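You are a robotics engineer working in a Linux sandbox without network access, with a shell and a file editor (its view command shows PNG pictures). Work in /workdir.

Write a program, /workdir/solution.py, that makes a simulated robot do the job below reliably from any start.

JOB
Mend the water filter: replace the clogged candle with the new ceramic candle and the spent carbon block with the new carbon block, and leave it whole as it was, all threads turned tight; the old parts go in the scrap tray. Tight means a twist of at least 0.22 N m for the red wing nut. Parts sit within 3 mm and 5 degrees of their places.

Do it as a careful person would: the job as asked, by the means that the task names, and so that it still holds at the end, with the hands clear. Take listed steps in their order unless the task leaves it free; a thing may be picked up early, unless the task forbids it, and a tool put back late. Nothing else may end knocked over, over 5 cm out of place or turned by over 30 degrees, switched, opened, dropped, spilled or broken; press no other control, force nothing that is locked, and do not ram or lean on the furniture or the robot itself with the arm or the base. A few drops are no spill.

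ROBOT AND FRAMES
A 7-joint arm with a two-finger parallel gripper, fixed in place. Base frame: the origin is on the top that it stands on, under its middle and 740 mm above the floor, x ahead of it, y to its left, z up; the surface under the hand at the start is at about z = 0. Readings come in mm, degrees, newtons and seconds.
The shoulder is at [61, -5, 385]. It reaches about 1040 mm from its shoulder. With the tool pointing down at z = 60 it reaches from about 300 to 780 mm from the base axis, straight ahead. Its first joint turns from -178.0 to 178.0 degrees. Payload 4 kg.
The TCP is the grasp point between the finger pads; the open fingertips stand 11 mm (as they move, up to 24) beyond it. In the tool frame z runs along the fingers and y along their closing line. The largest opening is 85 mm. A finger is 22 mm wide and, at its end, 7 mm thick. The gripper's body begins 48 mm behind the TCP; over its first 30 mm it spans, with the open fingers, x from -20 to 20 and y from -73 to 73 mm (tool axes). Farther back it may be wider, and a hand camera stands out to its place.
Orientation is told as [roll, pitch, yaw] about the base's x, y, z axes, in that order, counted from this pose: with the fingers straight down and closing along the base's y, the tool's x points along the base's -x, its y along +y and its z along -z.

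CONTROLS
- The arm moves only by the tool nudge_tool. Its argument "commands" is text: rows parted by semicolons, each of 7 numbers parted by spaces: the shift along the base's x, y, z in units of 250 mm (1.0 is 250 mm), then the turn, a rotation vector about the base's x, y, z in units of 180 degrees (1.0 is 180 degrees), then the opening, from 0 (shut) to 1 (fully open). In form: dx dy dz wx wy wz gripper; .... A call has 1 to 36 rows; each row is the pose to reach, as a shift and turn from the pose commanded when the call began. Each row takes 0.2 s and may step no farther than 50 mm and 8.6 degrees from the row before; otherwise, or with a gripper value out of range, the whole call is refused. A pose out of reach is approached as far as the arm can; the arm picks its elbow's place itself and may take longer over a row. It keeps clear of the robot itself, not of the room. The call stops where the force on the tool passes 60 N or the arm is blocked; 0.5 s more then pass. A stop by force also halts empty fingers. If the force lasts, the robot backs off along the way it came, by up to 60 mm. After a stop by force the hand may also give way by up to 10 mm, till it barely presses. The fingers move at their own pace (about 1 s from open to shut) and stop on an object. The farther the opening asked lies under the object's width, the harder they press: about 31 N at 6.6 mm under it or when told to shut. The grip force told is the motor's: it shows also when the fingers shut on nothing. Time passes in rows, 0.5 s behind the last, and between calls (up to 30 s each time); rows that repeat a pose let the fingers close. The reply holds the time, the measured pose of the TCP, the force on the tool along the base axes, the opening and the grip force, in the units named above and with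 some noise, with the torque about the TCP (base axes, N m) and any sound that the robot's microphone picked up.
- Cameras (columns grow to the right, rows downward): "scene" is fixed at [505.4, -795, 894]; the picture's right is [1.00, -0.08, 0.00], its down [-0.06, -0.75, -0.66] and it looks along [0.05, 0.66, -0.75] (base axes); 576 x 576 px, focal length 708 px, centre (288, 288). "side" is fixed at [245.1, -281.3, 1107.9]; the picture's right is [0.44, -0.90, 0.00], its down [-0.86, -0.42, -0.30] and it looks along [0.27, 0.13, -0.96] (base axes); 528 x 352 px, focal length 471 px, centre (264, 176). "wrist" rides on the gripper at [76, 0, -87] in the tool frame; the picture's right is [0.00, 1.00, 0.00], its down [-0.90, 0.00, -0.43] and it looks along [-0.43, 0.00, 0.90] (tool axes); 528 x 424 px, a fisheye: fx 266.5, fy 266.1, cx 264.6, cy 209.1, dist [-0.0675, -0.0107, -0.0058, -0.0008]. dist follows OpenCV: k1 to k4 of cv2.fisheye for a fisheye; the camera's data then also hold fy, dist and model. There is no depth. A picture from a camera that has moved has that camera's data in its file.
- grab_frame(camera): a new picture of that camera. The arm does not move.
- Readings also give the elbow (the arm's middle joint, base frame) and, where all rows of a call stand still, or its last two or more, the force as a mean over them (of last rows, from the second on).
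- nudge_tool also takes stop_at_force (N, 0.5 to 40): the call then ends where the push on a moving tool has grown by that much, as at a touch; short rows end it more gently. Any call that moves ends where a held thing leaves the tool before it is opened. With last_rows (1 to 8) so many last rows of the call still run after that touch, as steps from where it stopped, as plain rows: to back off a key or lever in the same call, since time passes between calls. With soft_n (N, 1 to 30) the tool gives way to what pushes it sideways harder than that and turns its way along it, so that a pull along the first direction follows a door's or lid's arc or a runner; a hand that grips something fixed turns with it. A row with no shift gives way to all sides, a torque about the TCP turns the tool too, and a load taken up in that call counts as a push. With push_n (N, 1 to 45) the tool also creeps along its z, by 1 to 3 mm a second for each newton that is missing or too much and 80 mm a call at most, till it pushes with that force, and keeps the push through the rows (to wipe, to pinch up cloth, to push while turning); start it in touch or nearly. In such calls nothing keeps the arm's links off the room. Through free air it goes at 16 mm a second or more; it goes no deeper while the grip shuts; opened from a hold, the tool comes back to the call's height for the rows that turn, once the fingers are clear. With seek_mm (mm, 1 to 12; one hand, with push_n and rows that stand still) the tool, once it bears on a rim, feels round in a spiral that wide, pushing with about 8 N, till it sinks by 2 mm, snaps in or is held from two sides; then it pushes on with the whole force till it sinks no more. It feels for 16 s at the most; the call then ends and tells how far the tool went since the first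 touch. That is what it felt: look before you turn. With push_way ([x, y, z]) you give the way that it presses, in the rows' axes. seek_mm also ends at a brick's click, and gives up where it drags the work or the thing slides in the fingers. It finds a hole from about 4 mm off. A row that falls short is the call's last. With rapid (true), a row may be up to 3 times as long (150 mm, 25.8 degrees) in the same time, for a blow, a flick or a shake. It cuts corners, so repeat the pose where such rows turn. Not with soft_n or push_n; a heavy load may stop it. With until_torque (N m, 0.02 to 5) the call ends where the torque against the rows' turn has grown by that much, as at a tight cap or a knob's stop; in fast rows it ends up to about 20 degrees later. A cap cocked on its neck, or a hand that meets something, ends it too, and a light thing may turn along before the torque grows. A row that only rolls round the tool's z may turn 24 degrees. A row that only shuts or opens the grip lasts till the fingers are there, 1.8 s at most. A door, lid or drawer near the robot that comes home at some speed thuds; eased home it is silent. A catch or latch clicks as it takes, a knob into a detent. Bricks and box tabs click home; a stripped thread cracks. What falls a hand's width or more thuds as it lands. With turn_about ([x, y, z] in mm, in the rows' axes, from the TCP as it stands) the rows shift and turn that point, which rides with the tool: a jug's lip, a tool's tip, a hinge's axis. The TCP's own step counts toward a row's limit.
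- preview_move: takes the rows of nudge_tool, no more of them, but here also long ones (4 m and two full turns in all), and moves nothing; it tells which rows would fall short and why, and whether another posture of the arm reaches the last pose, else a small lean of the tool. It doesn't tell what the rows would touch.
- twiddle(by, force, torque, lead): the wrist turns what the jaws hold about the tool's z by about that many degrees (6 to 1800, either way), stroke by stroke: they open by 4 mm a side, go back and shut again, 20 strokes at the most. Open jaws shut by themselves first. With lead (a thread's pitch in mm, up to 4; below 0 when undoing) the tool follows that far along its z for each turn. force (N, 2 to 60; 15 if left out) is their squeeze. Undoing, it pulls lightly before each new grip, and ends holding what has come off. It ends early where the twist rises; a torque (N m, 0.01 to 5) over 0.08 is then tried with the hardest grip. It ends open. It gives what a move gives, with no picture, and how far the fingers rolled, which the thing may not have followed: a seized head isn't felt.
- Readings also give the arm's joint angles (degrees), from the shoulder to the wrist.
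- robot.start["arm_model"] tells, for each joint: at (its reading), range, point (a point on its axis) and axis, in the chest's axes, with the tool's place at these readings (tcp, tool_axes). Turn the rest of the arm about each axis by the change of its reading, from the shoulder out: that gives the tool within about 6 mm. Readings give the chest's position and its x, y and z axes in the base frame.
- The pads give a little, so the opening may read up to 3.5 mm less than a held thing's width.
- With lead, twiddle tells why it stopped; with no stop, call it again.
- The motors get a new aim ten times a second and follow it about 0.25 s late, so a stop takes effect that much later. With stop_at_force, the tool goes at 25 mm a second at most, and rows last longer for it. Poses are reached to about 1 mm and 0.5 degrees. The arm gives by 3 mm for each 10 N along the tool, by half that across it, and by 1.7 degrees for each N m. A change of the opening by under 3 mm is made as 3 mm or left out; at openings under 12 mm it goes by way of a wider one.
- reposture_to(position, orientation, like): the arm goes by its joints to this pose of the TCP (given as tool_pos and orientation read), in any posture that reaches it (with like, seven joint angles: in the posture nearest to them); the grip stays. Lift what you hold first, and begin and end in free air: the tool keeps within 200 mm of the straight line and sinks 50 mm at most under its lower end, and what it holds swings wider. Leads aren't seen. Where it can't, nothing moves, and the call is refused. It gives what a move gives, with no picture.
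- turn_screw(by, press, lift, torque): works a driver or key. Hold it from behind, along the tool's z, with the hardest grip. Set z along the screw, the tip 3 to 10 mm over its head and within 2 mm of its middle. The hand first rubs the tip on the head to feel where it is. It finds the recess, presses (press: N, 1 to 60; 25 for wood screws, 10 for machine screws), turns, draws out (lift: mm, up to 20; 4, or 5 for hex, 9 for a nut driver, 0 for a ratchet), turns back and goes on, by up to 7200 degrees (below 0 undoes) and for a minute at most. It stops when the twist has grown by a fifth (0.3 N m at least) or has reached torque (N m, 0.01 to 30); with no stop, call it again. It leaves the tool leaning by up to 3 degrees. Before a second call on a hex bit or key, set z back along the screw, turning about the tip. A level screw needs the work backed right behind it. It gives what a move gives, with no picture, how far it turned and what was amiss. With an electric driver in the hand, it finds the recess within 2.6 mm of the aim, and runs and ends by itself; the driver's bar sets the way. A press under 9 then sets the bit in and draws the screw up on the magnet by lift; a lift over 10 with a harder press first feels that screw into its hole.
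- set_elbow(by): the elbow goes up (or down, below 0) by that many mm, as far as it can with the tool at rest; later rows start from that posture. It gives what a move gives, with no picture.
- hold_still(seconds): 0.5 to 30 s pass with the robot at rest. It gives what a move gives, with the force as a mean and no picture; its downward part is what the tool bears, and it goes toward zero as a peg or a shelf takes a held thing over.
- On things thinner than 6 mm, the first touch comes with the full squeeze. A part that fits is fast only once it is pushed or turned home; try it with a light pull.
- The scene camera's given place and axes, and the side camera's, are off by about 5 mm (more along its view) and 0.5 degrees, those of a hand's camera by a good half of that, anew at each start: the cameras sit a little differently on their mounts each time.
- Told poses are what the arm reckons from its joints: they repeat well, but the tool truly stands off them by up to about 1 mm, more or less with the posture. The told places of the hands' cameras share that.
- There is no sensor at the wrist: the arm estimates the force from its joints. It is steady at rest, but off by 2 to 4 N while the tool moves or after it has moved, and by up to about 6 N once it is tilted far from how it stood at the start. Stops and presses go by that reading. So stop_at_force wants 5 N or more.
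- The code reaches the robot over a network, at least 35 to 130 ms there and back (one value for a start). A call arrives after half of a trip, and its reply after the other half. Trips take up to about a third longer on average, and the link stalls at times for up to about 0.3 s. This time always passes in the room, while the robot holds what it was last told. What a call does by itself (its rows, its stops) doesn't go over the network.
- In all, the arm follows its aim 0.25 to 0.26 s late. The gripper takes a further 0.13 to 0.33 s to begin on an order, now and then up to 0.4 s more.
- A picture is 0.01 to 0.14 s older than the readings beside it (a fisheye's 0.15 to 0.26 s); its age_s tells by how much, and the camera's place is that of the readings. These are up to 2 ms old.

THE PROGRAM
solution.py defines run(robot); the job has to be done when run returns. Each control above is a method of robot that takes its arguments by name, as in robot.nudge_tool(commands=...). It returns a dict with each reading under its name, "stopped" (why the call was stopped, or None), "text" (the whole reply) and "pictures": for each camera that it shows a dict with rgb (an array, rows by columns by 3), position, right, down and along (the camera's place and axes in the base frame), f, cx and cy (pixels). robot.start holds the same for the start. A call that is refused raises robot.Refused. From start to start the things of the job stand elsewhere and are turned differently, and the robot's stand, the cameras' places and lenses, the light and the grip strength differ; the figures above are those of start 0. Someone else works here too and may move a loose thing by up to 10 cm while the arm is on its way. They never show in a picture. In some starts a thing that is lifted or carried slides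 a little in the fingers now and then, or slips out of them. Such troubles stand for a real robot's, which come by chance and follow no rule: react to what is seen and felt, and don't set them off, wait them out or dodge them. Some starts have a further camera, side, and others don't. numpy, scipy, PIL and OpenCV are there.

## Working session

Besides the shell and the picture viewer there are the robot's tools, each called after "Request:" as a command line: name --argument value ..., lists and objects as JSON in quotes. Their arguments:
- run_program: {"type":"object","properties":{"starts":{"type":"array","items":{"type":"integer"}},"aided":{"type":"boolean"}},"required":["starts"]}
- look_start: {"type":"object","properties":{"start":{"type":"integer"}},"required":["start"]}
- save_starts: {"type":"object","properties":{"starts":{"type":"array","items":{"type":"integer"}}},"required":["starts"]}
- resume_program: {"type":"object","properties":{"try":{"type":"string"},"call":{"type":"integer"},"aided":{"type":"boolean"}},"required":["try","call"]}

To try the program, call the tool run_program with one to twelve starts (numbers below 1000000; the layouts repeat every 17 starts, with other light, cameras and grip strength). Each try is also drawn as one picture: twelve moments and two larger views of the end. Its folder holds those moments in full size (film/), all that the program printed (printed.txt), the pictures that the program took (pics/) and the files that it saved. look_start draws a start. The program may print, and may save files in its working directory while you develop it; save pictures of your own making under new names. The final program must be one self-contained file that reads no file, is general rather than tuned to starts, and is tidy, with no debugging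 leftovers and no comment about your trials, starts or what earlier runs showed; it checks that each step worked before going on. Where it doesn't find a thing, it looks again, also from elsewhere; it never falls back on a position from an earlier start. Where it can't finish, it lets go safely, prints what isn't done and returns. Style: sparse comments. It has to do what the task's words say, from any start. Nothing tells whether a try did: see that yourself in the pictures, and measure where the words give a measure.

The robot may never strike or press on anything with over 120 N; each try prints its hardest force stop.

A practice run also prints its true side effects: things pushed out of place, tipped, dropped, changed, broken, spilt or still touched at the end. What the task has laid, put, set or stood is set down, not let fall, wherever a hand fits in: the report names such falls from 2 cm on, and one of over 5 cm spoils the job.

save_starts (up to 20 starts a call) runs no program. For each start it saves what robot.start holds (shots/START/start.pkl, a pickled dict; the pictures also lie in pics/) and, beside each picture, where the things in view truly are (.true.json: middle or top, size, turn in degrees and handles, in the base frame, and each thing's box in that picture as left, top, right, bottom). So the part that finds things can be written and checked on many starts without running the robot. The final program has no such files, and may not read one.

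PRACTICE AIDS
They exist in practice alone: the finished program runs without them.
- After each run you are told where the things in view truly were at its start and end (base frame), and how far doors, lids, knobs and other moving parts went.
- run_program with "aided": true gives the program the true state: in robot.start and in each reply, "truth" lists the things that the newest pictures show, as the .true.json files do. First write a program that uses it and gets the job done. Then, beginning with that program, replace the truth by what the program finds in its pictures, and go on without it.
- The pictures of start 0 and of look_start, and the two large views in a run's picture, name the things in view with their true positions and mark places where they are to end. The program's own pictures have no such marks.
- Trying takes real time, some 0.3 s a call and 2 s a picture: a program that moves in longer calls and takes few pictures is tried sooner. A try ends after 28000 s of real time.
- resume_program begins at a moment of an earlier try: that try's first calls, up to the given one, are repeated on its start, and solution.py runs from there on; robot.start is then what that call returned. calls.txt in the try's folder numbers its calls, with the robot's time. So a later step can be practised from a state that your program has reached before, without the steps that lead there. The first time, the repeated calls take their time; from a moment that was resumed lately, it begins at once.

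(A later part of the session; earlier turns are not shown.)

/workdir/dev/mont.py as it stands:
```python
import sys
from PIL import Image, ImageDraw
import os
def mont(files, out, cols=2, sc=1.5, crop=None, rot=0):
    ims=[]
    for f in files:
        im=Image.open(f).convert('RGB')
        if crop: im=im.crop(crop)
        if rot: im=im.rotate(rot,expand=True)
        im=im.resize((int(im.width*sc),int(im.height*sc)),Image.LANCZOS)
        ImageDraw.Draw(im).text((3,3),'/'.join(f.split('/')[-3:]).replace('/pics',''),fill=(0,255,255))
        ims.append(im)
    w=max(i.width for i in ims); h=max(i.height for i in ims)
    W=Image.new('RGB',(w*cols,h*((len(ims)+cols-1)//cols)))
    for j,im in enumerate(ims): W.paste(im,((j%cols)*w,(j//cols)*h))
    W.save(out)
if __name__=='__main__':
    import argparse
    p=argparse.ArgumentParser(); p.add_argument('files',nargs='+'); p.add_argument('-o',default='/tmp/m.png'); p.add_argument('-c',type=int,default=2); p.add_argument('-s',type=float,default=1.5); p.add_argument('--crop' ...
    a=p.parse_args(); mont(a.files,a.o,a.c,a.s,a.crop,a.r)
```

View /tmp/a.png

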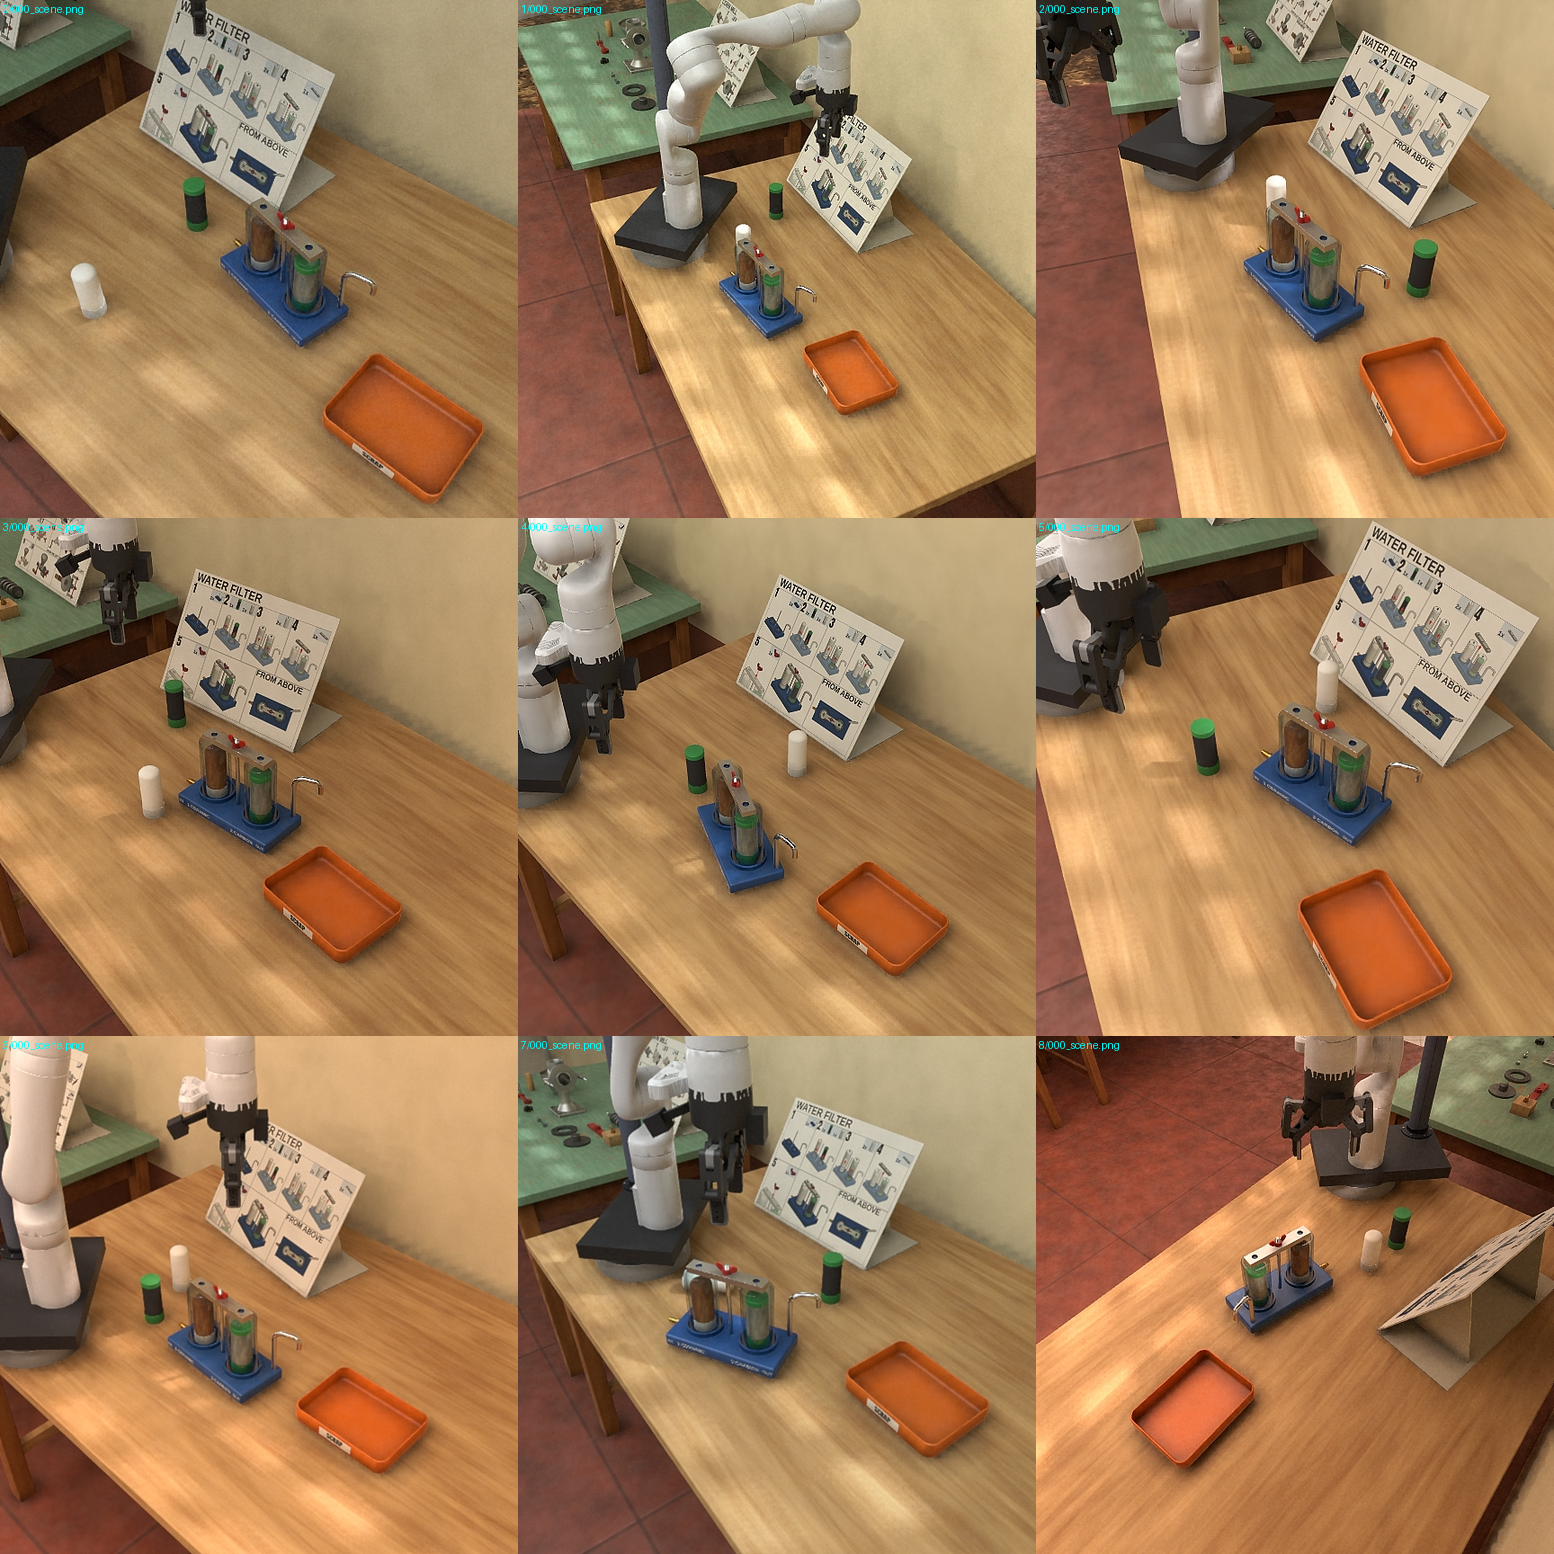

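View /tmp/b.png

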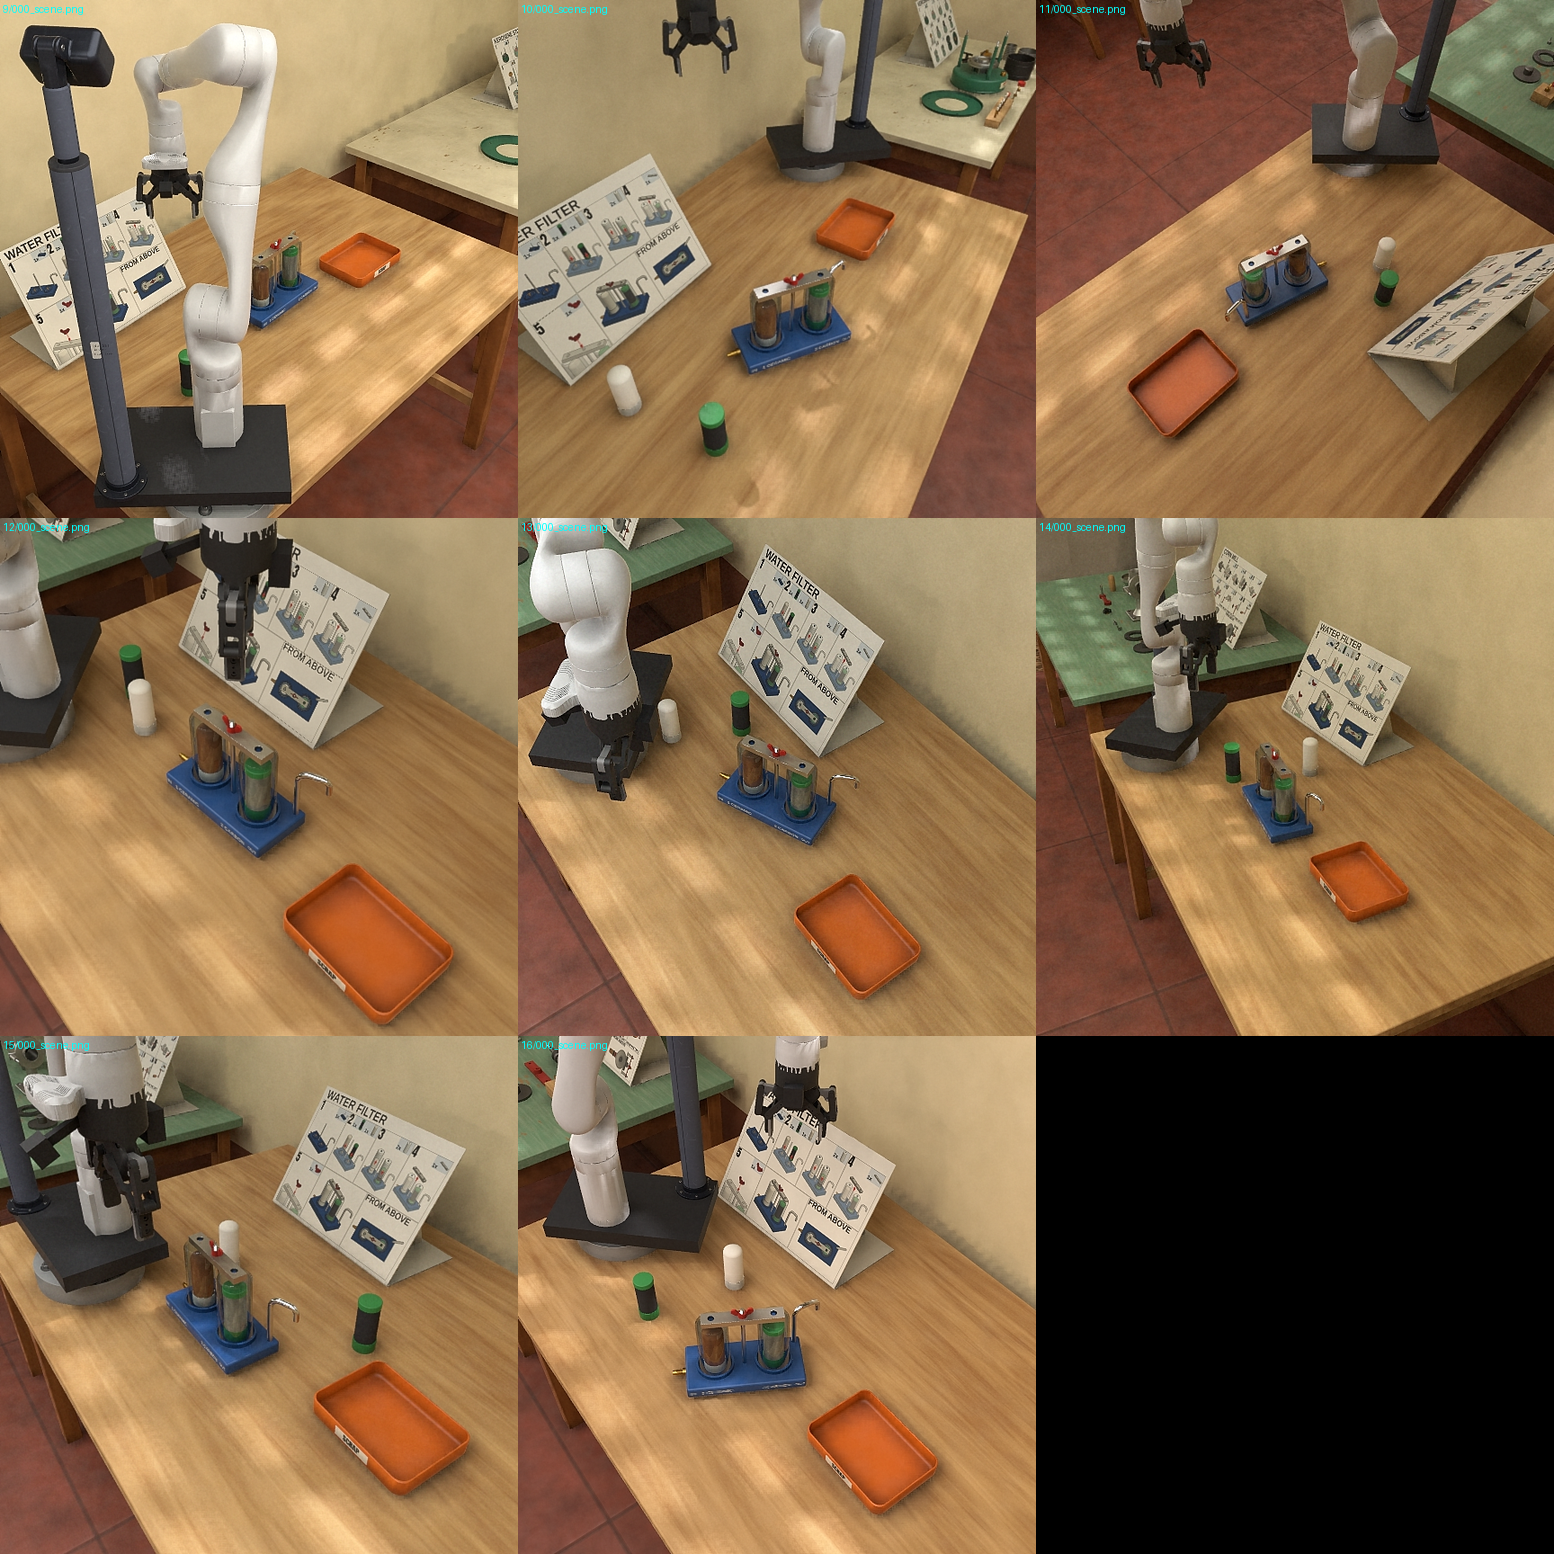

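```bash
cd /workdir; cat > dev/lay.py <<'E'
import json,glob,sys
def layout(i):
    d={}
    for f in glob.glob(f'/workdir/shots/{i}/pics/*.true.json'):
        for t in json.load(open(f))['things']:
            k=t['name']
            if k=='filter bell': continue
            d[k]=t
    return d
if __name__=='__main__':
  for i in range(17):
    d=layout(i)
    s=f'{i:2d}'
    for k in ['red wing nut','new ceramic candle','new carbon block','twin scrap','leaflet']:
        t=d.get(k)
        if t is None: s+=' | ?'; continue
        c=t.get('centre',t.get('top'))
        s+=' | %4d %4d %3d y%4d t%s'%(c[0],c[1],c[2],t['yaw'],t.get('tilt',''))
    print(s, d['filter base']['size'], d['twin scrap']['size'], d['leaflet']['size'])
E
python3 dev/lay.py; ls runs/00[2-9]*/pics runs/01[01]*/pics | grep -v json | tr '\n' ' '
```

```text
 0 |  604  -98 178 y -56 t0 |  274 -116  55 y 129 t0 |  454   81  54 y  12 t0 |  757 -375   4 y -45 t |  535  298 133 y -48 t0 [299.0, 123.0, 187.0] [194.0, 144.0] [420.0, 193.0, 265.0]
runs/002_start0/pics: 000_scene.png 000_side.png 000_wrist.png 004_wrist.png 006_wrist.png 008_wrist.png 012_wrist.png 014_wrist.png 017_wrist.png 019_wrist.png  runs/003_start0/pics: 000_scene.png 000_side.png 000_wrist.png 035_wrist.png 037_wrist.png 039_wrist.png  runs/005_start0/pics: 000_scene.png 000_side.png 000_wrist.png 007_wrist.png 010_wrist.png 013_wrist.png  runs/006_start0/pics: 000_scene.png 000_side.png 000_wrist.png 024_wrist.png 042_wrist.png 069_wrist.png 075_wrist.png 077_wrist.png  runs/007_start0/pics: 084_wrist.png 090_wrist.png 093_wrist.png 097_wrist.png 102_wrist.png 106_wrist.png 109_wrist.png 116_wrist.png 123_wrist.png 125_wrist.png 128_wrist.png 135_wrist.png 142_wrist.png  runs/008_start0/pics: 142_wrist.png 144_wrist.png 151_wrist.png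 153_wrist.png 156_wrist.png 170_wrist.png 173_wrist.png 180_wrist.png 184_wrist.png 198_wrist.png 200_wrist.png 325_wrist.png 327_wrist.png  runs/009_start0/pics: 190_wrist.png 193_wrist.png 198_wrist.png 202_wrist.png 206_wrist.png 213_wrist.png 221_wrist.png 223_wrist.png 228_wrist.png  runs/010_start0/pics: 235_wrist.png 238_wrist.png 243_wrist.png 249_wrist.png 252_wrist.png 257_wrist.png 263_wrist.png 266_wrist.png 269_wrist.png 274_wrist.png 277_wrist.png 280_wrist.png 285_wrist.png 288_wrist.png 292_wrist.png 296_wrist.png 301_wrist.png 306_wrist.png 310_wrist.png 313_wrist.png 316_wrist.png 319_wrist.png 322_wrist.png 328_wrist.png 333_wrist.png 336_wrist.png 339_wrist.png 342_wrist.png 345_wrist.png  runs/011_start0/pics: 299_wrist.png 304_wrist.png 308_wrist.png 311_wrist.png 314_wrist.png 317_wrist.png 324_wrist.png 326_wrist.png 328_wrist.png 334_wrist.png 337_wrist.png 340_wrist.png 343_wrist.png 347_wrist.png Traceback (most recent call last):
  File "/workdir/dev/lay.py", line 19, in <module>
    print(s, d['filter base']['size'], d['twin scrap']['size'], d['leaflet']['size'])
                                                                ~^^^^^^^^^^^
KeyError: 'leaflet'
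```

```bash
cd /workdir; sed -i "s/, d\['leaflet'\]\['size'\])/, d.get('leaflet',{}).get('size'))/" dev/lay.py; python3 dev/lay.py; python3 dev/mont.py runs/002_start0/pics/{004,006,008,012,014,017}_wrist.png -r 180 -s 1.4 -c 2 -o /tmp/a.png;  python3 dev/mont.py runs/007_start0/pics/{084,090,093,097,102,106,109,116,123,125,128,135}_wrist.png -r 180 -s 1.0 -c 3 -o /tmp/b.png
```

```text
 0 |  604  -98 178 y -56 t0 |  274 -116  55 y 129 t0 |  454   81  54 y  12 t0 |  757 -375   4 y -45 t |  535  298 133 y -48 t0 [299.0, 123.0, 187.0] [194.0, 144.0] [420.0, 193.0, 265.0]
 1 |  337 -154 178 y -35 t0 |  224   13  55 y  37 t0 |  238  229  54 y  27 t0 |  615 -304   4 y -45 t | ? [299.0, 123.0, 187.0] [194.0, 144.0] None
 2 |  442 -274 178 y -27 t0 |  294  -97  55 y 134 t0 |  630 -166  54 y 167 t0 |  721 -410   4 y -45 t | ? [299.0, 123.0, 187.0] [194.0, 144.0] None
 3 |  610 -187 178 y -36 t0 |  442 -192  55 y  84 t0 |  432  121  54 y -74 t0 |  792 -410   4 y -45 t | ? [299.0, 123.0, 187.0] [194.0, 144.0] None
 4 |  485 -200 178 y -67 t0 |  596   40  55 y  23 t0 |  379  -27  54 y  76 t0 |  757 -375   4 y -45 t | ? [299.0, 123.0, 187.0] [194.0, 144.0] None
 5 |  597 -121 178 y -21 t0 |  534  108  55 y 123 t0 |  382 -127  54 y 156 t0 |  757 -375   4 y -45 t | ? [299.0, 123.0, 187.0] [194.0, 144.0] None
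 6 |  397 -100 178 y -48 t0 |  296  157  55 y 168 t0 |  244   44  54 y-165 t0 |  651 -269   4 y -45 t | ? [299.0, 123.0, 187.0] [194.0, 144.0] None
 7 |  279 -280 178 y -16 t0 |  190 -108  20 y -91 t90 |  454 -105  54 y  19 t0 |  615 -375   4 y -45 t | ? [299.0, 123.0, 187.0] [194.0, 144.0] None
 8 |  420 -259 178 y -59 t0 |  349  -36  55 y  96 t0 |  284   46  54 y  -4 t0 |  686 -445   4 y -45 t | ? [299.0, 123.0, 187.0] [194.0, 144.0] None
 9 |  592 -130 178 y -42 t0 |  464   34  55 y -78 t0 |  269   73  54 y -68 t0 |  757 -375   4 y -45 t |  559  317 133 y -41 t0 [299.0, 123.0, 187.0] [194.0, 144.0] [420.0, 193.0, 265.0]
10 |  692 -236 178 y 101 t0 |  782 -567  55 y -72 t0 |  893 -419  54 y -97 t0 |  375   21   4 y 135 t | ? [299.0, 123.0, 187.0] [194.0, 144.0] None
11 |  485 -216 178 y -59 t0 |  413   46  55 y 103 t0 |  509   41  54 y  30 t0 |  721 -410   4 y -45 t | ? [299.0, 123.0, 187.0] [194.0, 144.0] None
12 |  436 -163 178 y -41 t0 |  248    8  55 y  77 t0 |  210  106  54 y-139 t0 |  651 -410   4 y -45 t | ? [299.0, 123.0, 187.0] [194.0, 144.0] None
13 |  422  -98 178 y -22 t0 |  154   56  55 y 129 t0 |  306  103  54 y-123 t0 |  615 -375   4 y -45 t | ? [299.0, 123.0, 187.0] [194.0, 144.0] None
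14 |  424 -181 178 y -50 t0 |  446   30  55 y -74 t0 |  258  -66  54 y  41 t0 |  686 -375   4 y -45 t | ? [299.0, 123.0, 187.0] [194.0, 144.0] None
15 |  130 -304 178 y -91 t0 |  252 -144  55 y-149 t0 |  319 -490  54 y 159 t0 |  220 -650   4 y -90 t | ? [299.0, 123.0, 187.0] [194.0, 144.0] None
16 |  367  359 178 y 105 t0 |  135  294  55 y 173 t0 |  249  132  54 y -55 t0 |  516  615   4 y  45 t |  -87  417 133 y  49 t0 [299.0, 123.0, 187.0] [194.0, 144.0] [420.0, 193.0, 265.0]
```

View /tmp/a.png

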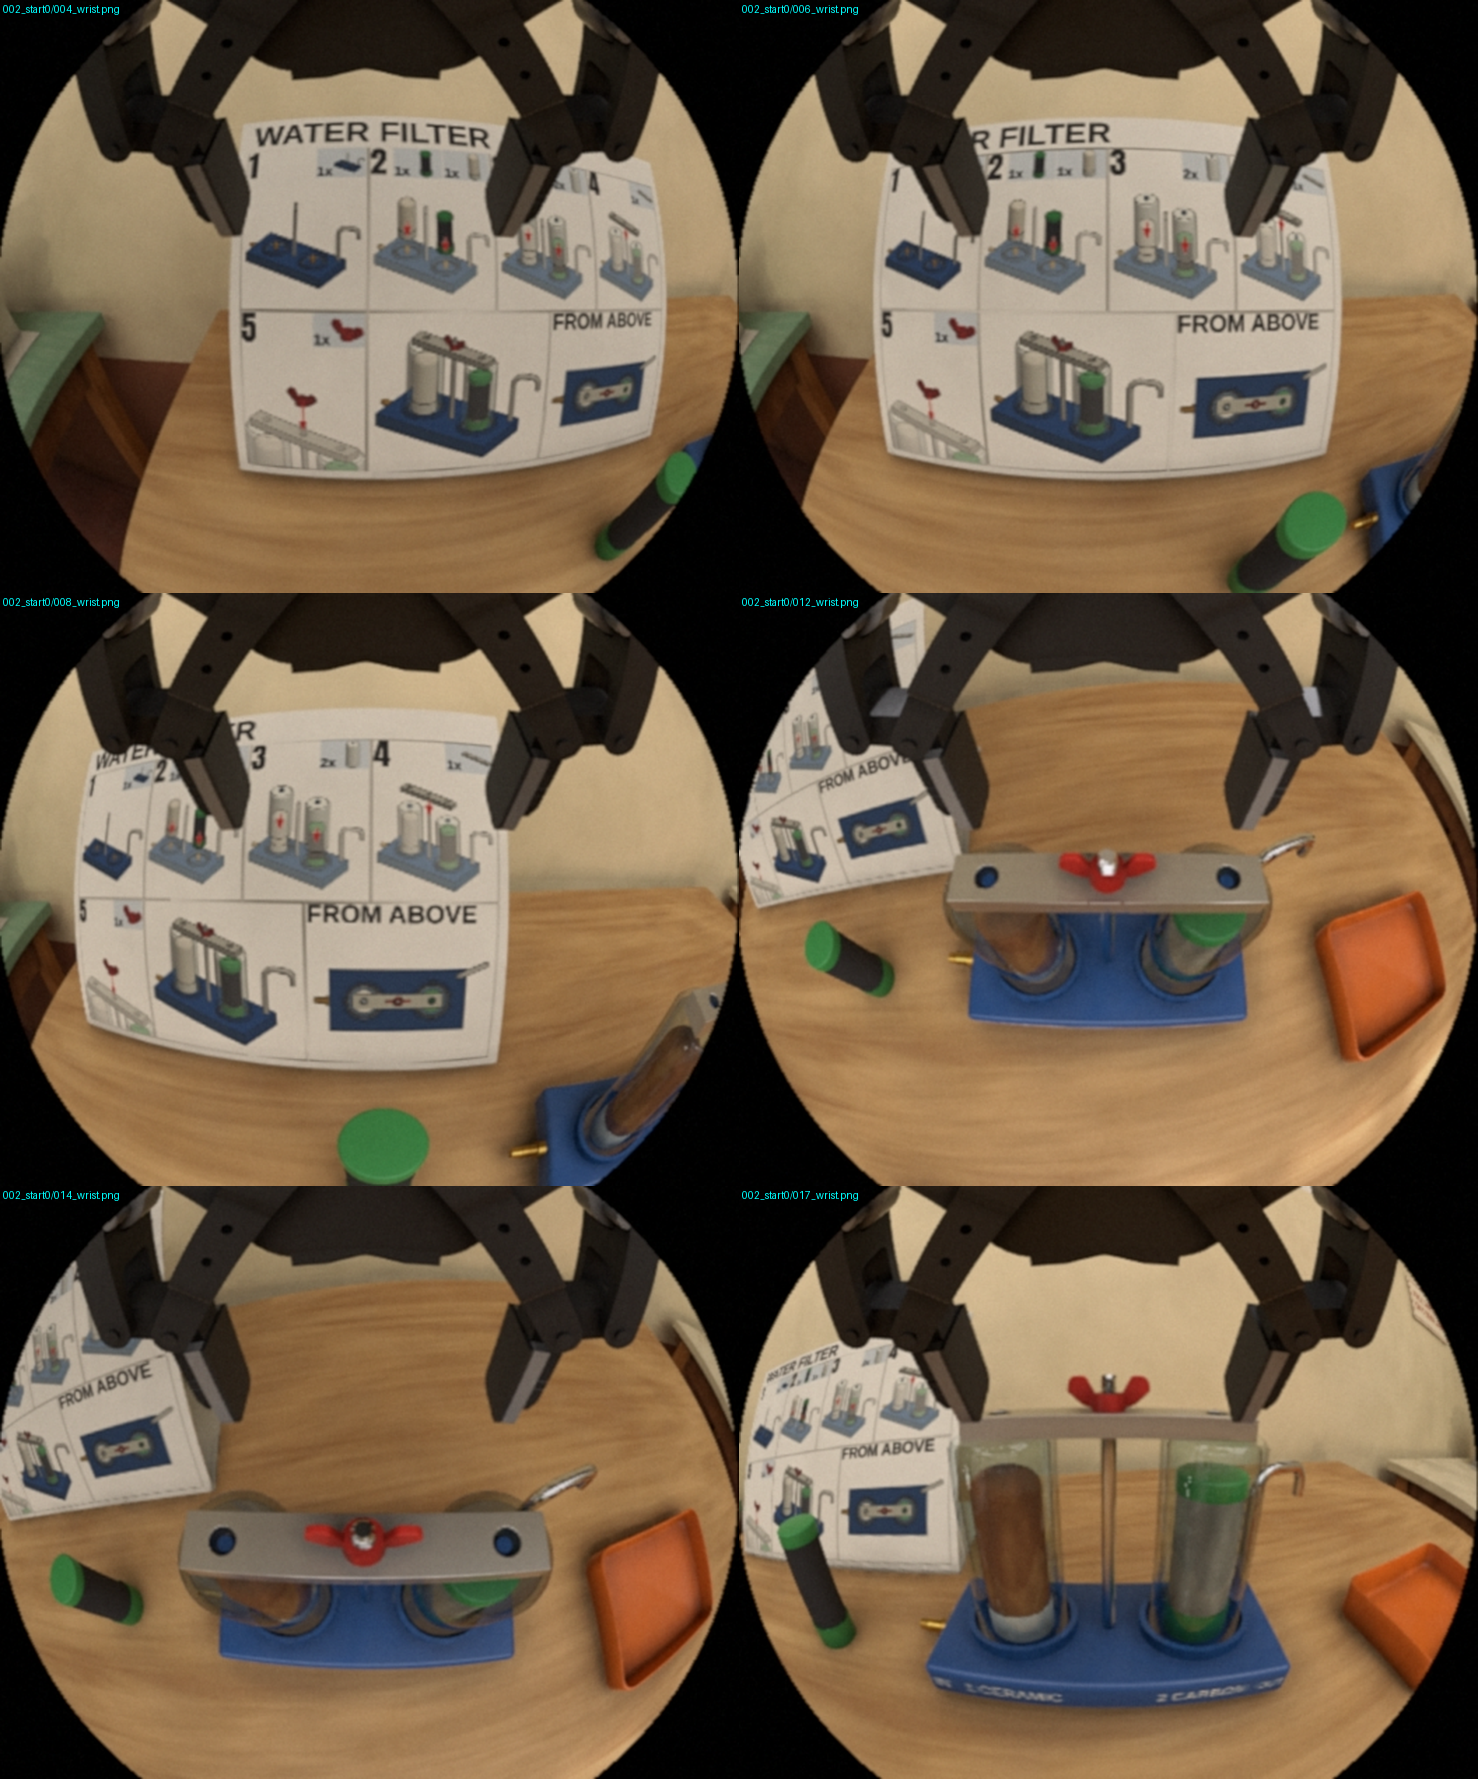

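View /tmp/b.png

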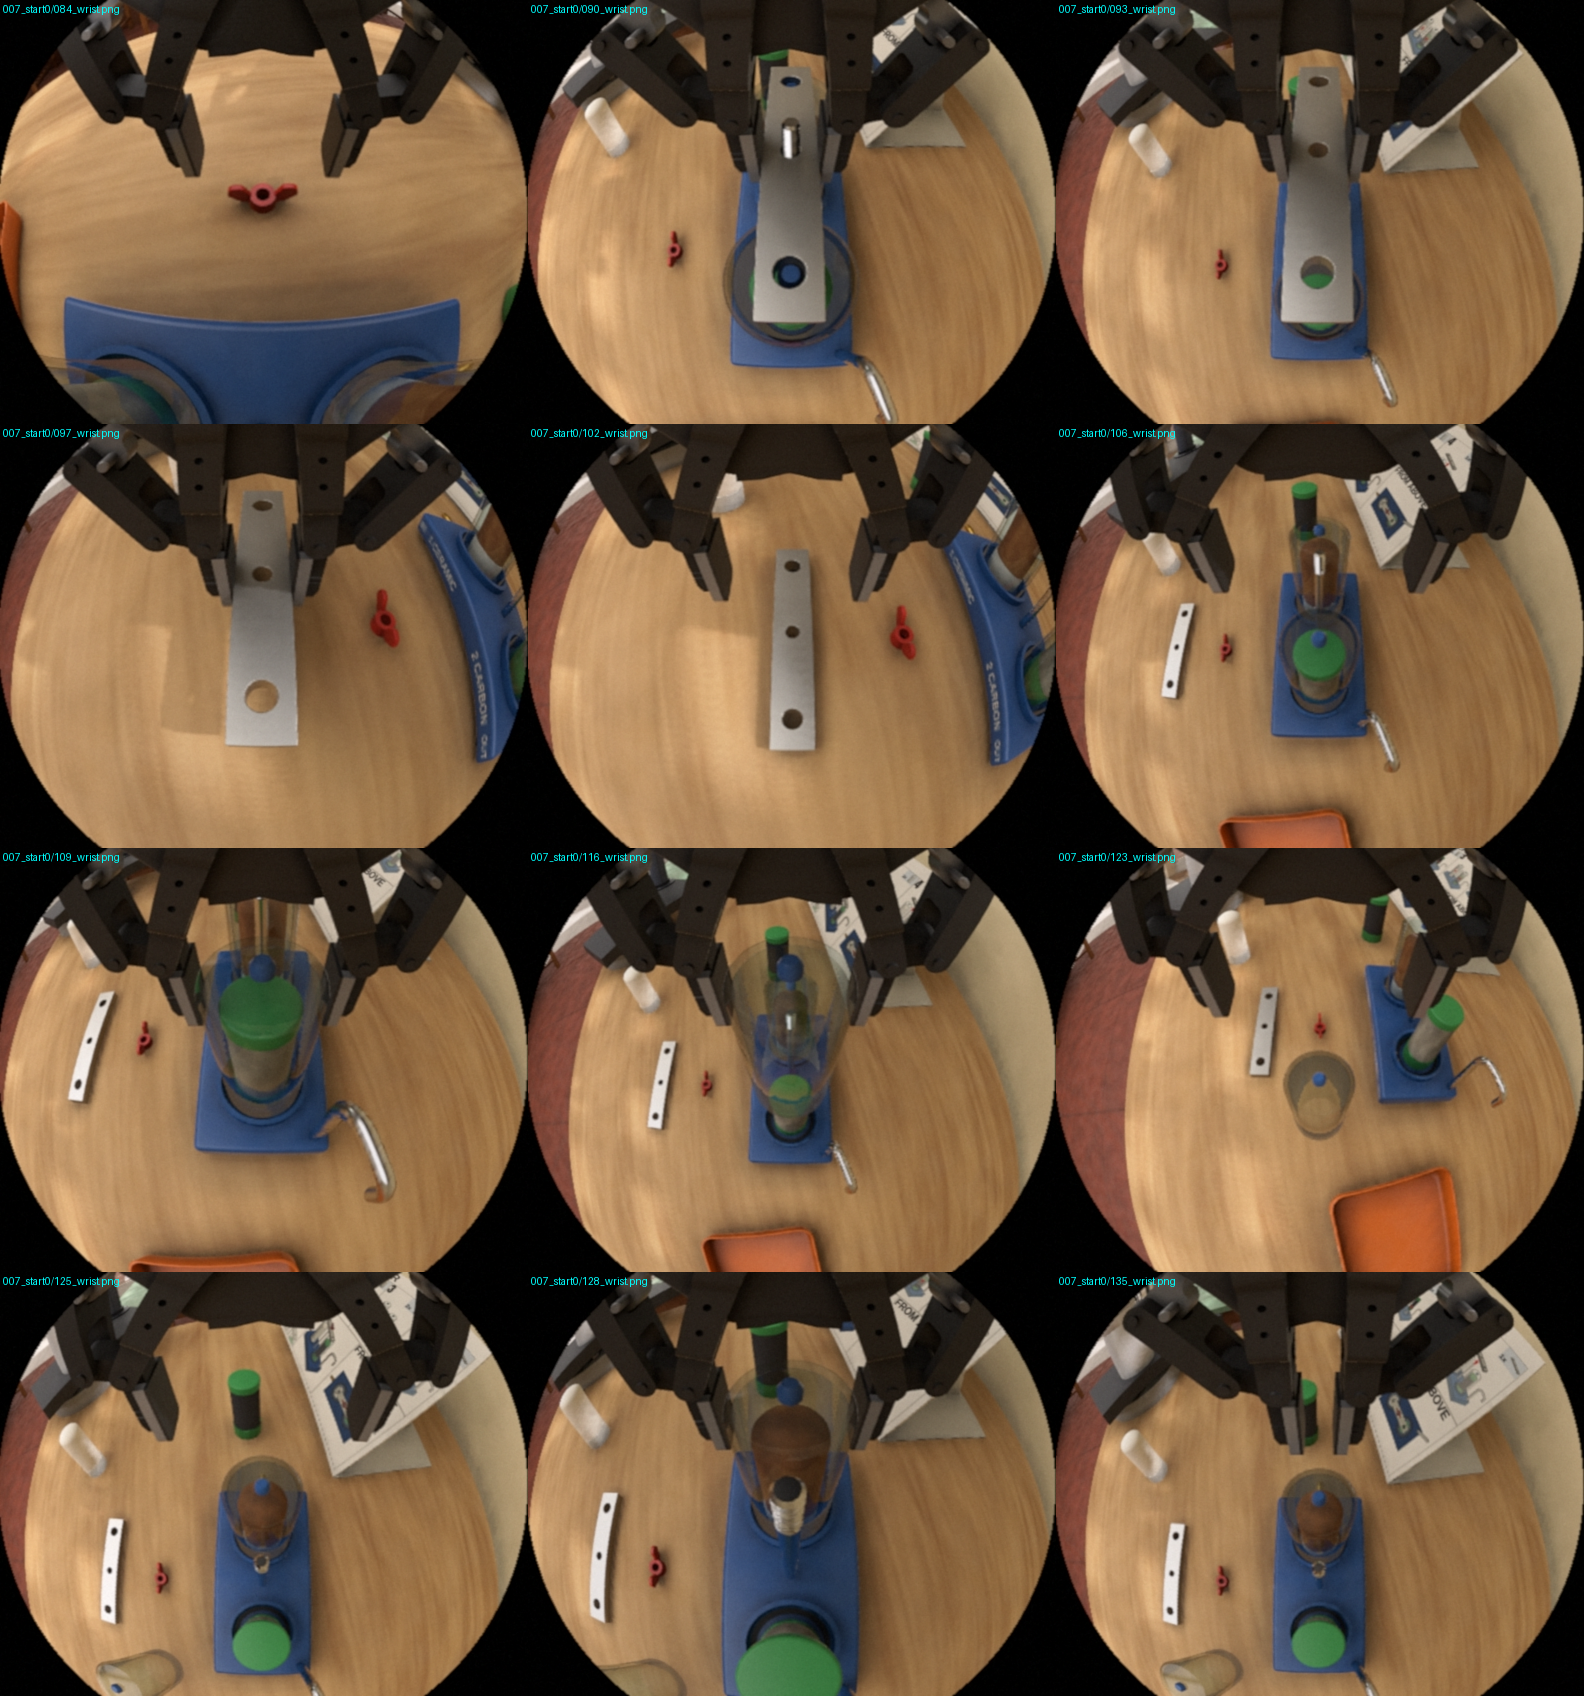

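```bash
cd /workdir; cut -c1-200 runs/006_start0/printed.txt | head -40; cut -c1-220 runs/010_start0/printed.txt | head -70
```

```text
rep | 7.9 [449.9,-99.8,350.2] [0.1,-0.2,179.9] [0.6,0.8,1.1] [-0.03,0.24,-0.09] 85.1 0.2 j=[-13, 16, 2, 98, 0, 66, 15] 
at nut | 13.1 [603.6,-98.0,193.2] [-0.1,0.2,34.0] [0.2,-0.7,0.3] [0.3,0.02,-0.08] 52.4 0.1 j=[7, 47, 31, 81, -26, 59, -116] 
turned 0 | 18.1 [603.8,-98.0,193.5] [0.3,0.1,-146.1] [-1.1,-0.1,1.3] [-0.41,-0.18,0.0] 41.1 30.5 j=[-37, 57, -54, 80, 48, 67, 11] 
turned 1 | 26.9 [603.1,-98.6,194.1] [0.2,0.1,-146.0] [-0.1,-0.4,0.5] [-0.41,-0.15,0.06] 41.1 30.8 j=[-37, 57, -55, 80, 48, 68, 11] 
turned 2 | 35.5 [603.7,-98.1,194.8] [0.2,0.3,-145.8] [-2.0,1.9,0.7] [-0.2,-0.14,0.04] 41.1 30.3 j=[-37, 57, -55, 80, 48, 68, 11] 
turned 3 | 43.7 [603.8,-98.1,195.7] [0.2,0.3,-145.7] [-2.2,1.8,0.4] [-0.37,-0.26,0.01] 41.1 31.4 j=[-37, 57, -55, 80, 48, 68, 11] 
   T red wing nut [604.0, -98.0, 180.0] -57.0 0 [171.0, 189.0] {}
70.2712471485138
turned 4 | 51.9 [603.6,-97.8,196.0] [0.2,0.3,-145.8] [-0.9,0.3,0.8] [-0.16,-0.08,0.1] 41.1 30.1 j=[-37, 57, -55, 80, 48, 68, 11] 
turned 5 | 60.4 [604.0,-97.9,196.8] [0.2,0.3,-145.7] [2.9,0.4,-0.3] [-0.11,0.21,-0.06] 41.1 30.7 j=[-37, 57, -55, 80, 48, 68, 11] 
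turned 6 | 68.5 [603.6,-98.2,197.4] [0.2,0.3,-145.8] [-0.9,1.1,0.7] [-0.21,-0.03,0.13] 41.1 30.9 j=[-37, 57, -55, 80, 48, 68, 11] 
turned 7 | 76.6 [603.3,-98.0,198.0] [0.1,0.2,-145.7] [-2.4,-0.2,0.1] [-0.31,-0.34,0.11] 41.1 30.8 j=[-37, 57, -55, 79, 48, 68, 11] 
   T red wing nut [604.0, -98.0, 183.0] -56.0 0 [174.0, 192.0] {}
122.18618083000183
turned 8 | 84.5 [603.7,-97.9,198.2] [0.2,0.3,-145.7] [0.7,2.5,0.3] [-0.13,0.16,0.13] 41.1 30.6 j=[-37, 57, -56, 80, 48, 68, 11] 
   pull | 85.6 [603.7,-98.0,198.2] [0.1,0.4,-145.9] [2.0,1.7,-4.8] [-0.07,0.18,0.17] 41.1 30.0 j=[-37, 57, -55, 79, 48, 68, 11] mean force: [2.19, 1.76, -4.2]
turned 9 | 94.4 [603.7,-98.1,199.1] [0.1,0.3,-145.9] [-1.5,1.0,-0.6] [0.1,-0.16,0.12] 41.1 30.6 j=[-37, 57, -56, 79, 48, 68, 11] 
   pull | 95.5 [603.8,-98.0,199.1] [-0.1,0.0,-146.0] [-0.3,0.0,-4.2] [0.17,-0.23,0.07] 41.1 30.4 j=[-37, 57, -56, 79, 48, 69, 11] mean force: [0.13, 0.11, -4.11]
turned 10 | 104.3 [603.5,-97.9,200.0] [0.1,0.5,-145.7] [-1.5,1.8,0.1] [-0.12,-0.2,-0.14] 41.1 30.7 j=[-38, 57, -56, 80, 48, 68, 11] 
   pull | 105.4 [603.6,-97.9,200.0] [0.0,0.1,-145.9] [0.9,-1.5,-4.6] [-0.04,-0.22,-0.03] 41.1 30.2 j=[-37, 57, -56, 79, 48, 69, 11] mean force: [0.62, -0.33, -3.94]
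turned 11 | 114.9 [603.7,-97.8,200.2] [-0.1,0.4,-146.0] [0.2,-2.2,0.7] [-0.01,0.08,0.09] 41.1 30.7 j=[-37, 57, -56, 79, 48, 68, 11] 
   pull | 116.1 [603.6,-97.6,201.6] [-0.1,0.4,-146.0] [0.2,-1.0,-1.2] [-0.25,0.03,0.04] 41.1 30.6 j=[-37, 57, -56, 79, 48, 69, 11] mean force: [0.41, -0.92, -0.58]
   T red wing nut [604.0, -98.0, 185.0] -54.0 0 [176.0, 194.0] {}
189.90887308120728
turned 12 | 124.5 [603.5,-97.8,200.3] [0.1,0.3,-145.8] [1.0,-0.1,0.8] [0.06,0.22,0.03] 41.1 30.9 j=[-38, 57, -56, 79, 48, 69, 11] 
   pull | 125.7 [603.3,-97.4,202.1] [0.1,0.3,-145.9] [0.1,-2.2,-0.8] [0.09,-0.09,-0.02] 41.1 30.8 j=[-37, 57, -56, 79, 48, 69, 11] mean force: [0.16, -1.91, -0.86]
   pull more | 126.9 [603.4,-97.5,203.7] [0.2,0.2,-145.9] [0.6,-2.2,-1.6] [-0.07,-0.06,-0.09] 41.1 31.4 j=[-37, 57, -56, 79, 48, 69, 11] mean force: [0.64, -2.15, -1.52]
   T red wing nut [604.0, -97.0, 189.0] 126.0 0 [180.0, 198.0] {}
   T red wing nut [604.0, -97.0, 220.0] 126.0 0 [211.0, 229.0] {}
206.03318309783936
   T new ceramic candle [274.0, -116.0, 55.0] 129.0 0 [0.0, 110.0] {}
   T new carbon block [454.0, 81.0, 54.0] 12.0 0 [0.0, 107.0] {}
grip | 334.3 [437.9,-30.3,93.0] [-0.2,0.1,124.1] [0.9,-0.6,0.0] [0.09,-0.01,0.02] 40.0 30.2 j=[-4, 41, 1, 120, -1, 18, -50] mean force: [0.82, -0.47, -0.01]
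   T new ceramic candle [274.0, -116.0, 55.0] 129.0 0 [0.0, 110.0] {}
   T new carbon block [454.0, 81.0, 54.0] 12.0 0 [0.0, 107.0] {}
   T new ceramic candle [274.0, -116.0, 55.0] 129.0 0 [0.0, 110.0] {}
   T new carbon block [454.0, 81.0, 54.0] 12.0 0 [0.0, 107.0] {}
ins | 344.1 [572.4,-50.6,123.0] [-0.2,0.1,124.1] [-0.3,1.4,1.3] [-0.1,-0.04,0.13] 40.0 30.6 j=[-5, 47, 1, 92, -1, 41, -49] stopped in row 14: the force on the tool changed by as much as was asked; the commanded pose now 
   T new ceramic candle [274.0, -116.0, 55.0] 129.0 0 [0.0, 110.0] {}
   T new carbon block [454.0, 81.0, 54.0] 12.0 0 [0.0, 107.0] {}
grip | 354.6 [453.6,81.6,91.8] [-0.2,0.0,124.0] [0.2,0.3,0.9] [0.05,-0.02,0.13] 40.7 30.1 j=[12, 43, 1, 116, -2, 21, -66] mean force: [0.27, 0.36, 0.98]
   T new ceramic candle [274.0, -116.0, 55.0] 129.0 0 [0.0, 110.0] {}
   T new carbon block [454.0, 81.0, 54.0] 12.0 0 [0.0, 107.0] {}
   T new ceramic candle [274.0, -116.0, 55.0] 129.0 0 [0.0, 110.0] {}
   T new carbon block [637.0, -146.0, 116.0] 12.0 0 [63.0, 170.0] {}
ins | 364.5 [635.2,-145.0,121.7] [-0.2,0.0,124.1] [-0.1,0.3,1.2] [0.2,-0.02,0.13] 40.7 30.7 j=[-13, 55, 3, 73, -3, 52, -39] stopped in row 14: the force on the tool changed by as much as was asked; the commanded pose now
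   T filter bell [718.0, 1.0, 68.0] -56.0 0 [0.0, 135.0] {}
   T filter bell [569.0, -278.0, 68.0] -56.0 0 [0.0, 135.0] {}
grip | 372.6 [568.1,-278.3,108.7] [-0.2,0.1,124.1] [0.1,0.6,1.4] [0.04,-0.05,0.09] 58.3 29.9 j=[-27, 55, 4, 77, -4, 48, -24] mean force: [-0.07, 0.65, 1.18]
   T filter bell [718.0, 1.0, 68.0] -56.0 0 [0.0, 135.0] {}
   T filter bell [568.0, -278.0, 68.0] -56.0 0 [0.0, 135.0] {}
   T filter bell [718.0, 1.0, 68.0] -56.0 0 [0.0, 135.0] {}
   T filter bell [636.0, -145.0, 259.0] -56.0 0 [191.0, 326.0] {}
ins 5 | 380.0 [640.0,-142.7,147.8] [-0.2,0.1,124.1] [-0.5,1.1,2.1] [-0.08,-0.07,-0.01] 58.3 30.9 j=[-12, 53, 4, 71, -4, 55, -39] stopped in row 7: the force on the tool changed by as much as was asked; the commanded pose
   T filter base [613.0, -102.0, 94.0] -56.0 0 [0.0, 187.0] {}
   T filter bell [718.0, 1.0, 68.0] -56.0 0 [0.0, 135.0] {}
   T filter bell [640.0, -143.0, 106.0] -56.0 0 [39.0, 174.0] {}
ins 3.5 | 383.1 [638.7,-143.7,147.6] [-0.2,0.1,124.1] [-0.1,1.9,0.9] [-0.01,-0.01,0.25] 58.3 30.5 j=[-12, 53, 4, 72, -4, 55, -39] stopped in row 7: the force on the tool changed by as much as was asked; the commanded pos
   T filter base [613.0, -102.0, 94.0] -56.0 0 [0.0, 187.0] {}
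   T filter bell [718.0, 1.0, 68.0] -56.0 0 [0.0, 135.0] {}
   T filter bell [639.0, -144.0, 106.0] -56.0 0 [39.0, 174.0] {}
ins 2 | 386.6 [636.4,-144.7,138.9] [0.2,-0.1,124.1] [-2.0,-0.3,1.1] [0.13,-0.03,0.01] 58.3 30.5 j=[-12, 54, 4, 72, -4, 54, -39] stopped in row 9: the force on the tool changed by as much as was asked; the commanded pose 
   T filter base [613.0, -102.0, 94.0] -56.0 0 [0.0, 187.0] {}
   T filter bell [718.0, 1.0, 68.0] -56.0 0 [0.0, 135.0] {}
   T filter bell [636.0, -145.0, 98.0] -56.0 0 [30.0, 165.0] {}
   T filter bell [718.0, 1.0, 68.0] -56.0 0 [0.0, 135.0] {}
   T filter bell [636.0, -145.0, 98.0] -55.0 0 [30.0, 165.0] {}
grip | 394.9 [717.7,0.4,109.2] [0.0,0.1,124.1] [0.5,0.4,0.3] [-0.1,-0.01,0.01] 58.3 29.9 j=[2, 64, 6, 54, -6, 62, -53] mean force: [0.44, 0.25, 0.21]
   T filter bell [718.0, 1.0, 68.0] -56.0 0 [0.0, 135.0] {}
   T filter bell [636.0, -145.0, 98.0] -55.0 0 [30.0, 165.0] {}
   T filter bell [803.0, 14.0, 30.0] -81.0 90 [-9.0, 69.0] {}
   T filter bell [636.0, -145.0, 98.0] -55.0 0 [30.0, 165.0] {}
ins 0 | 402.5 [572.8,-50.6,163.7] [-0.1,0.0,124.1] [0.1,1.4,1.2] [-0.09,-0.04,-0.01] 0.0 22.7 j=[-2, 43, 6, 91, -6, 46, -46] stopped in row 3: the force on the tool changed by as much as was asked; the commanded pose now
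   T filter base [613.0, -102.0, 94.0] -56.0 0 [0.0, 187.0] {}
   T filter bell [803.0, 14.0, 30.0] -81.0 90 [-9.0, 69.0] {}
   T filter bell [636.0, -145.0, 98.0] -55.0 0 [30.0, 165.0] {}
   T clamp bar [430.0, -215.0, 6.0] -56.0 0 [0.0, 12.0] {}
grip | 413.1 [429.9,-215.4,25.4] [0.0,0.0,124.1] [0.2,0.1,-0.4] [0.21,0.16,-0.03] 26.0 31.3 j=[-28, 53, 4, 110, -10, 17, -17] mean force: [0.19, 0.05, -0.29]
   T clamp bar [604.0, -97.0, 221.0] -56.0 0 [215.0, 227.0] {}
bar 3 0 | 420.8 [605.9,-100.5,212.6] [-0.1,0.1,124.1] [-0.9,1.8,2.6] [-0.11,0.05,0.13] 26.0 30.7 j=[-7, 43, 7, 79, -6, 58, -41] stopped in row 6: the force on the tool changed by as much as was asked; the commanded pose 
   T filter base [613.0, -102.0, 94.0] -56.0 0 [0.0, 187.0] {}
   T clamp bar [606.0, -101.0, 193.0] -56.0 0 [187.0, 199.0] {}
bar 2 0 | 423.3 [605.4,-99.9,212.5] [-0.2,0.1,124.1] [-1.8,0.9,0.9] [0.02,-0.07,0.04] 26.0 30.8 j=[-6, 43, 7, 80, -6, 58, -41] stopped in row 5: the force on the tool changed by as much as was asked; the commanded pose n
   T filter base [613.0, -102.0, 94.0] -56.0 0 [0.0, 187.0] {}
   T clamp bar [605.0, -100.0, 193.0] -56.0 0 [187.0, 199.0] {}
bar 1 2 | 427.3 [604.2,-98.6,189.6] [0.3,-0.2,125.6] [-1.8,-0.3,0.3] [-0.05,-0.2,0.15] 26.0 30.6 j=[-7, 45, 7, 80, -6, 55, -40] stopped in row 13: the force on the tool changed by as much as was asked; the commanded pose
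   T filter base [613.0, -102.0, 94.0] -56.0 0 [0.0, 187.0] {}
   T clamp bar [604.0, -99.0, 170.0] -54.0 0 [164.0, 177.0] {}
bar 0 4 | 431.6 [604.0,-97.7,188.1] [-0.1,0.4,128.1] [-0.7,-1.0,-0.7] [0.15,-0.18,-0.05] 26.0 30.9 j=[-7, 45, 6, 81, -5, 54, -38] stopped in row 14: the force on the tool changed by as much as was asked; the commanded po
   T filter base [613.0, -102.0, 94.0] -56.0 0 [0.0, 187.0] {}
   T clamp bar [604.0, -98.0, 169.0] -52.0 5 [156.0, 182.0] {}
bar 0 0 | 435.8 [603.5,-98.6,189.8] [-0.2,-0.4,124.2] [1.2,2.1,-0.2] [-0.31,0.26,0.07] 26.0 30.9 j=[-7, 45, 7, 81, -7, 55, -40] stopped in row 14: the force on the tool changed by as much as was asked; the commanded pose
   T filter base [613.0, -102.0, 94.0] -56.0 0 [0.0, 187.0] {}
   T clamp bar [603.0, -98.0, 171.0] -56.0 4 [159.0, 182.0] {}
   T red wing nut [515.0, -238.0, 9.0] 135.0 0 [0.0, 18.0] {}
grip | 448.3 [496.8,-170.1,25.1] [0.1,0.0,-146.1] [0.0,1.8,1.6] [-0.18,-0.13,0.14] 0.0 24.4 j=[-22, 55, -1, 102, 2, 23, 53] mean force: [-0.01, 1.81, 1.62]
   T red wing nut [521.0, -260.0, 9.0] 137.0 0 [0.0, 18.0] {}
nut 3 | 455.4 [606.5,-95.9,210.9] [0.1,0.0,-146.1] [-0.5,0.9,2.1] [-0.12,-0.05,0.22] 0.0 25.3 j=[-11, 44, -1, 79, 1, 57, 43] stopped in row 5: the force on the tool changed by as much as was asked; the commanded pose now
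   T filter base [613.0, -102.0, 94.0] -56.0 0 [0.0, 187.0] {}
   T red wing nut [521.0, -260.0, 9.0] 137.0 0 [0.0, 18.0] {}
```

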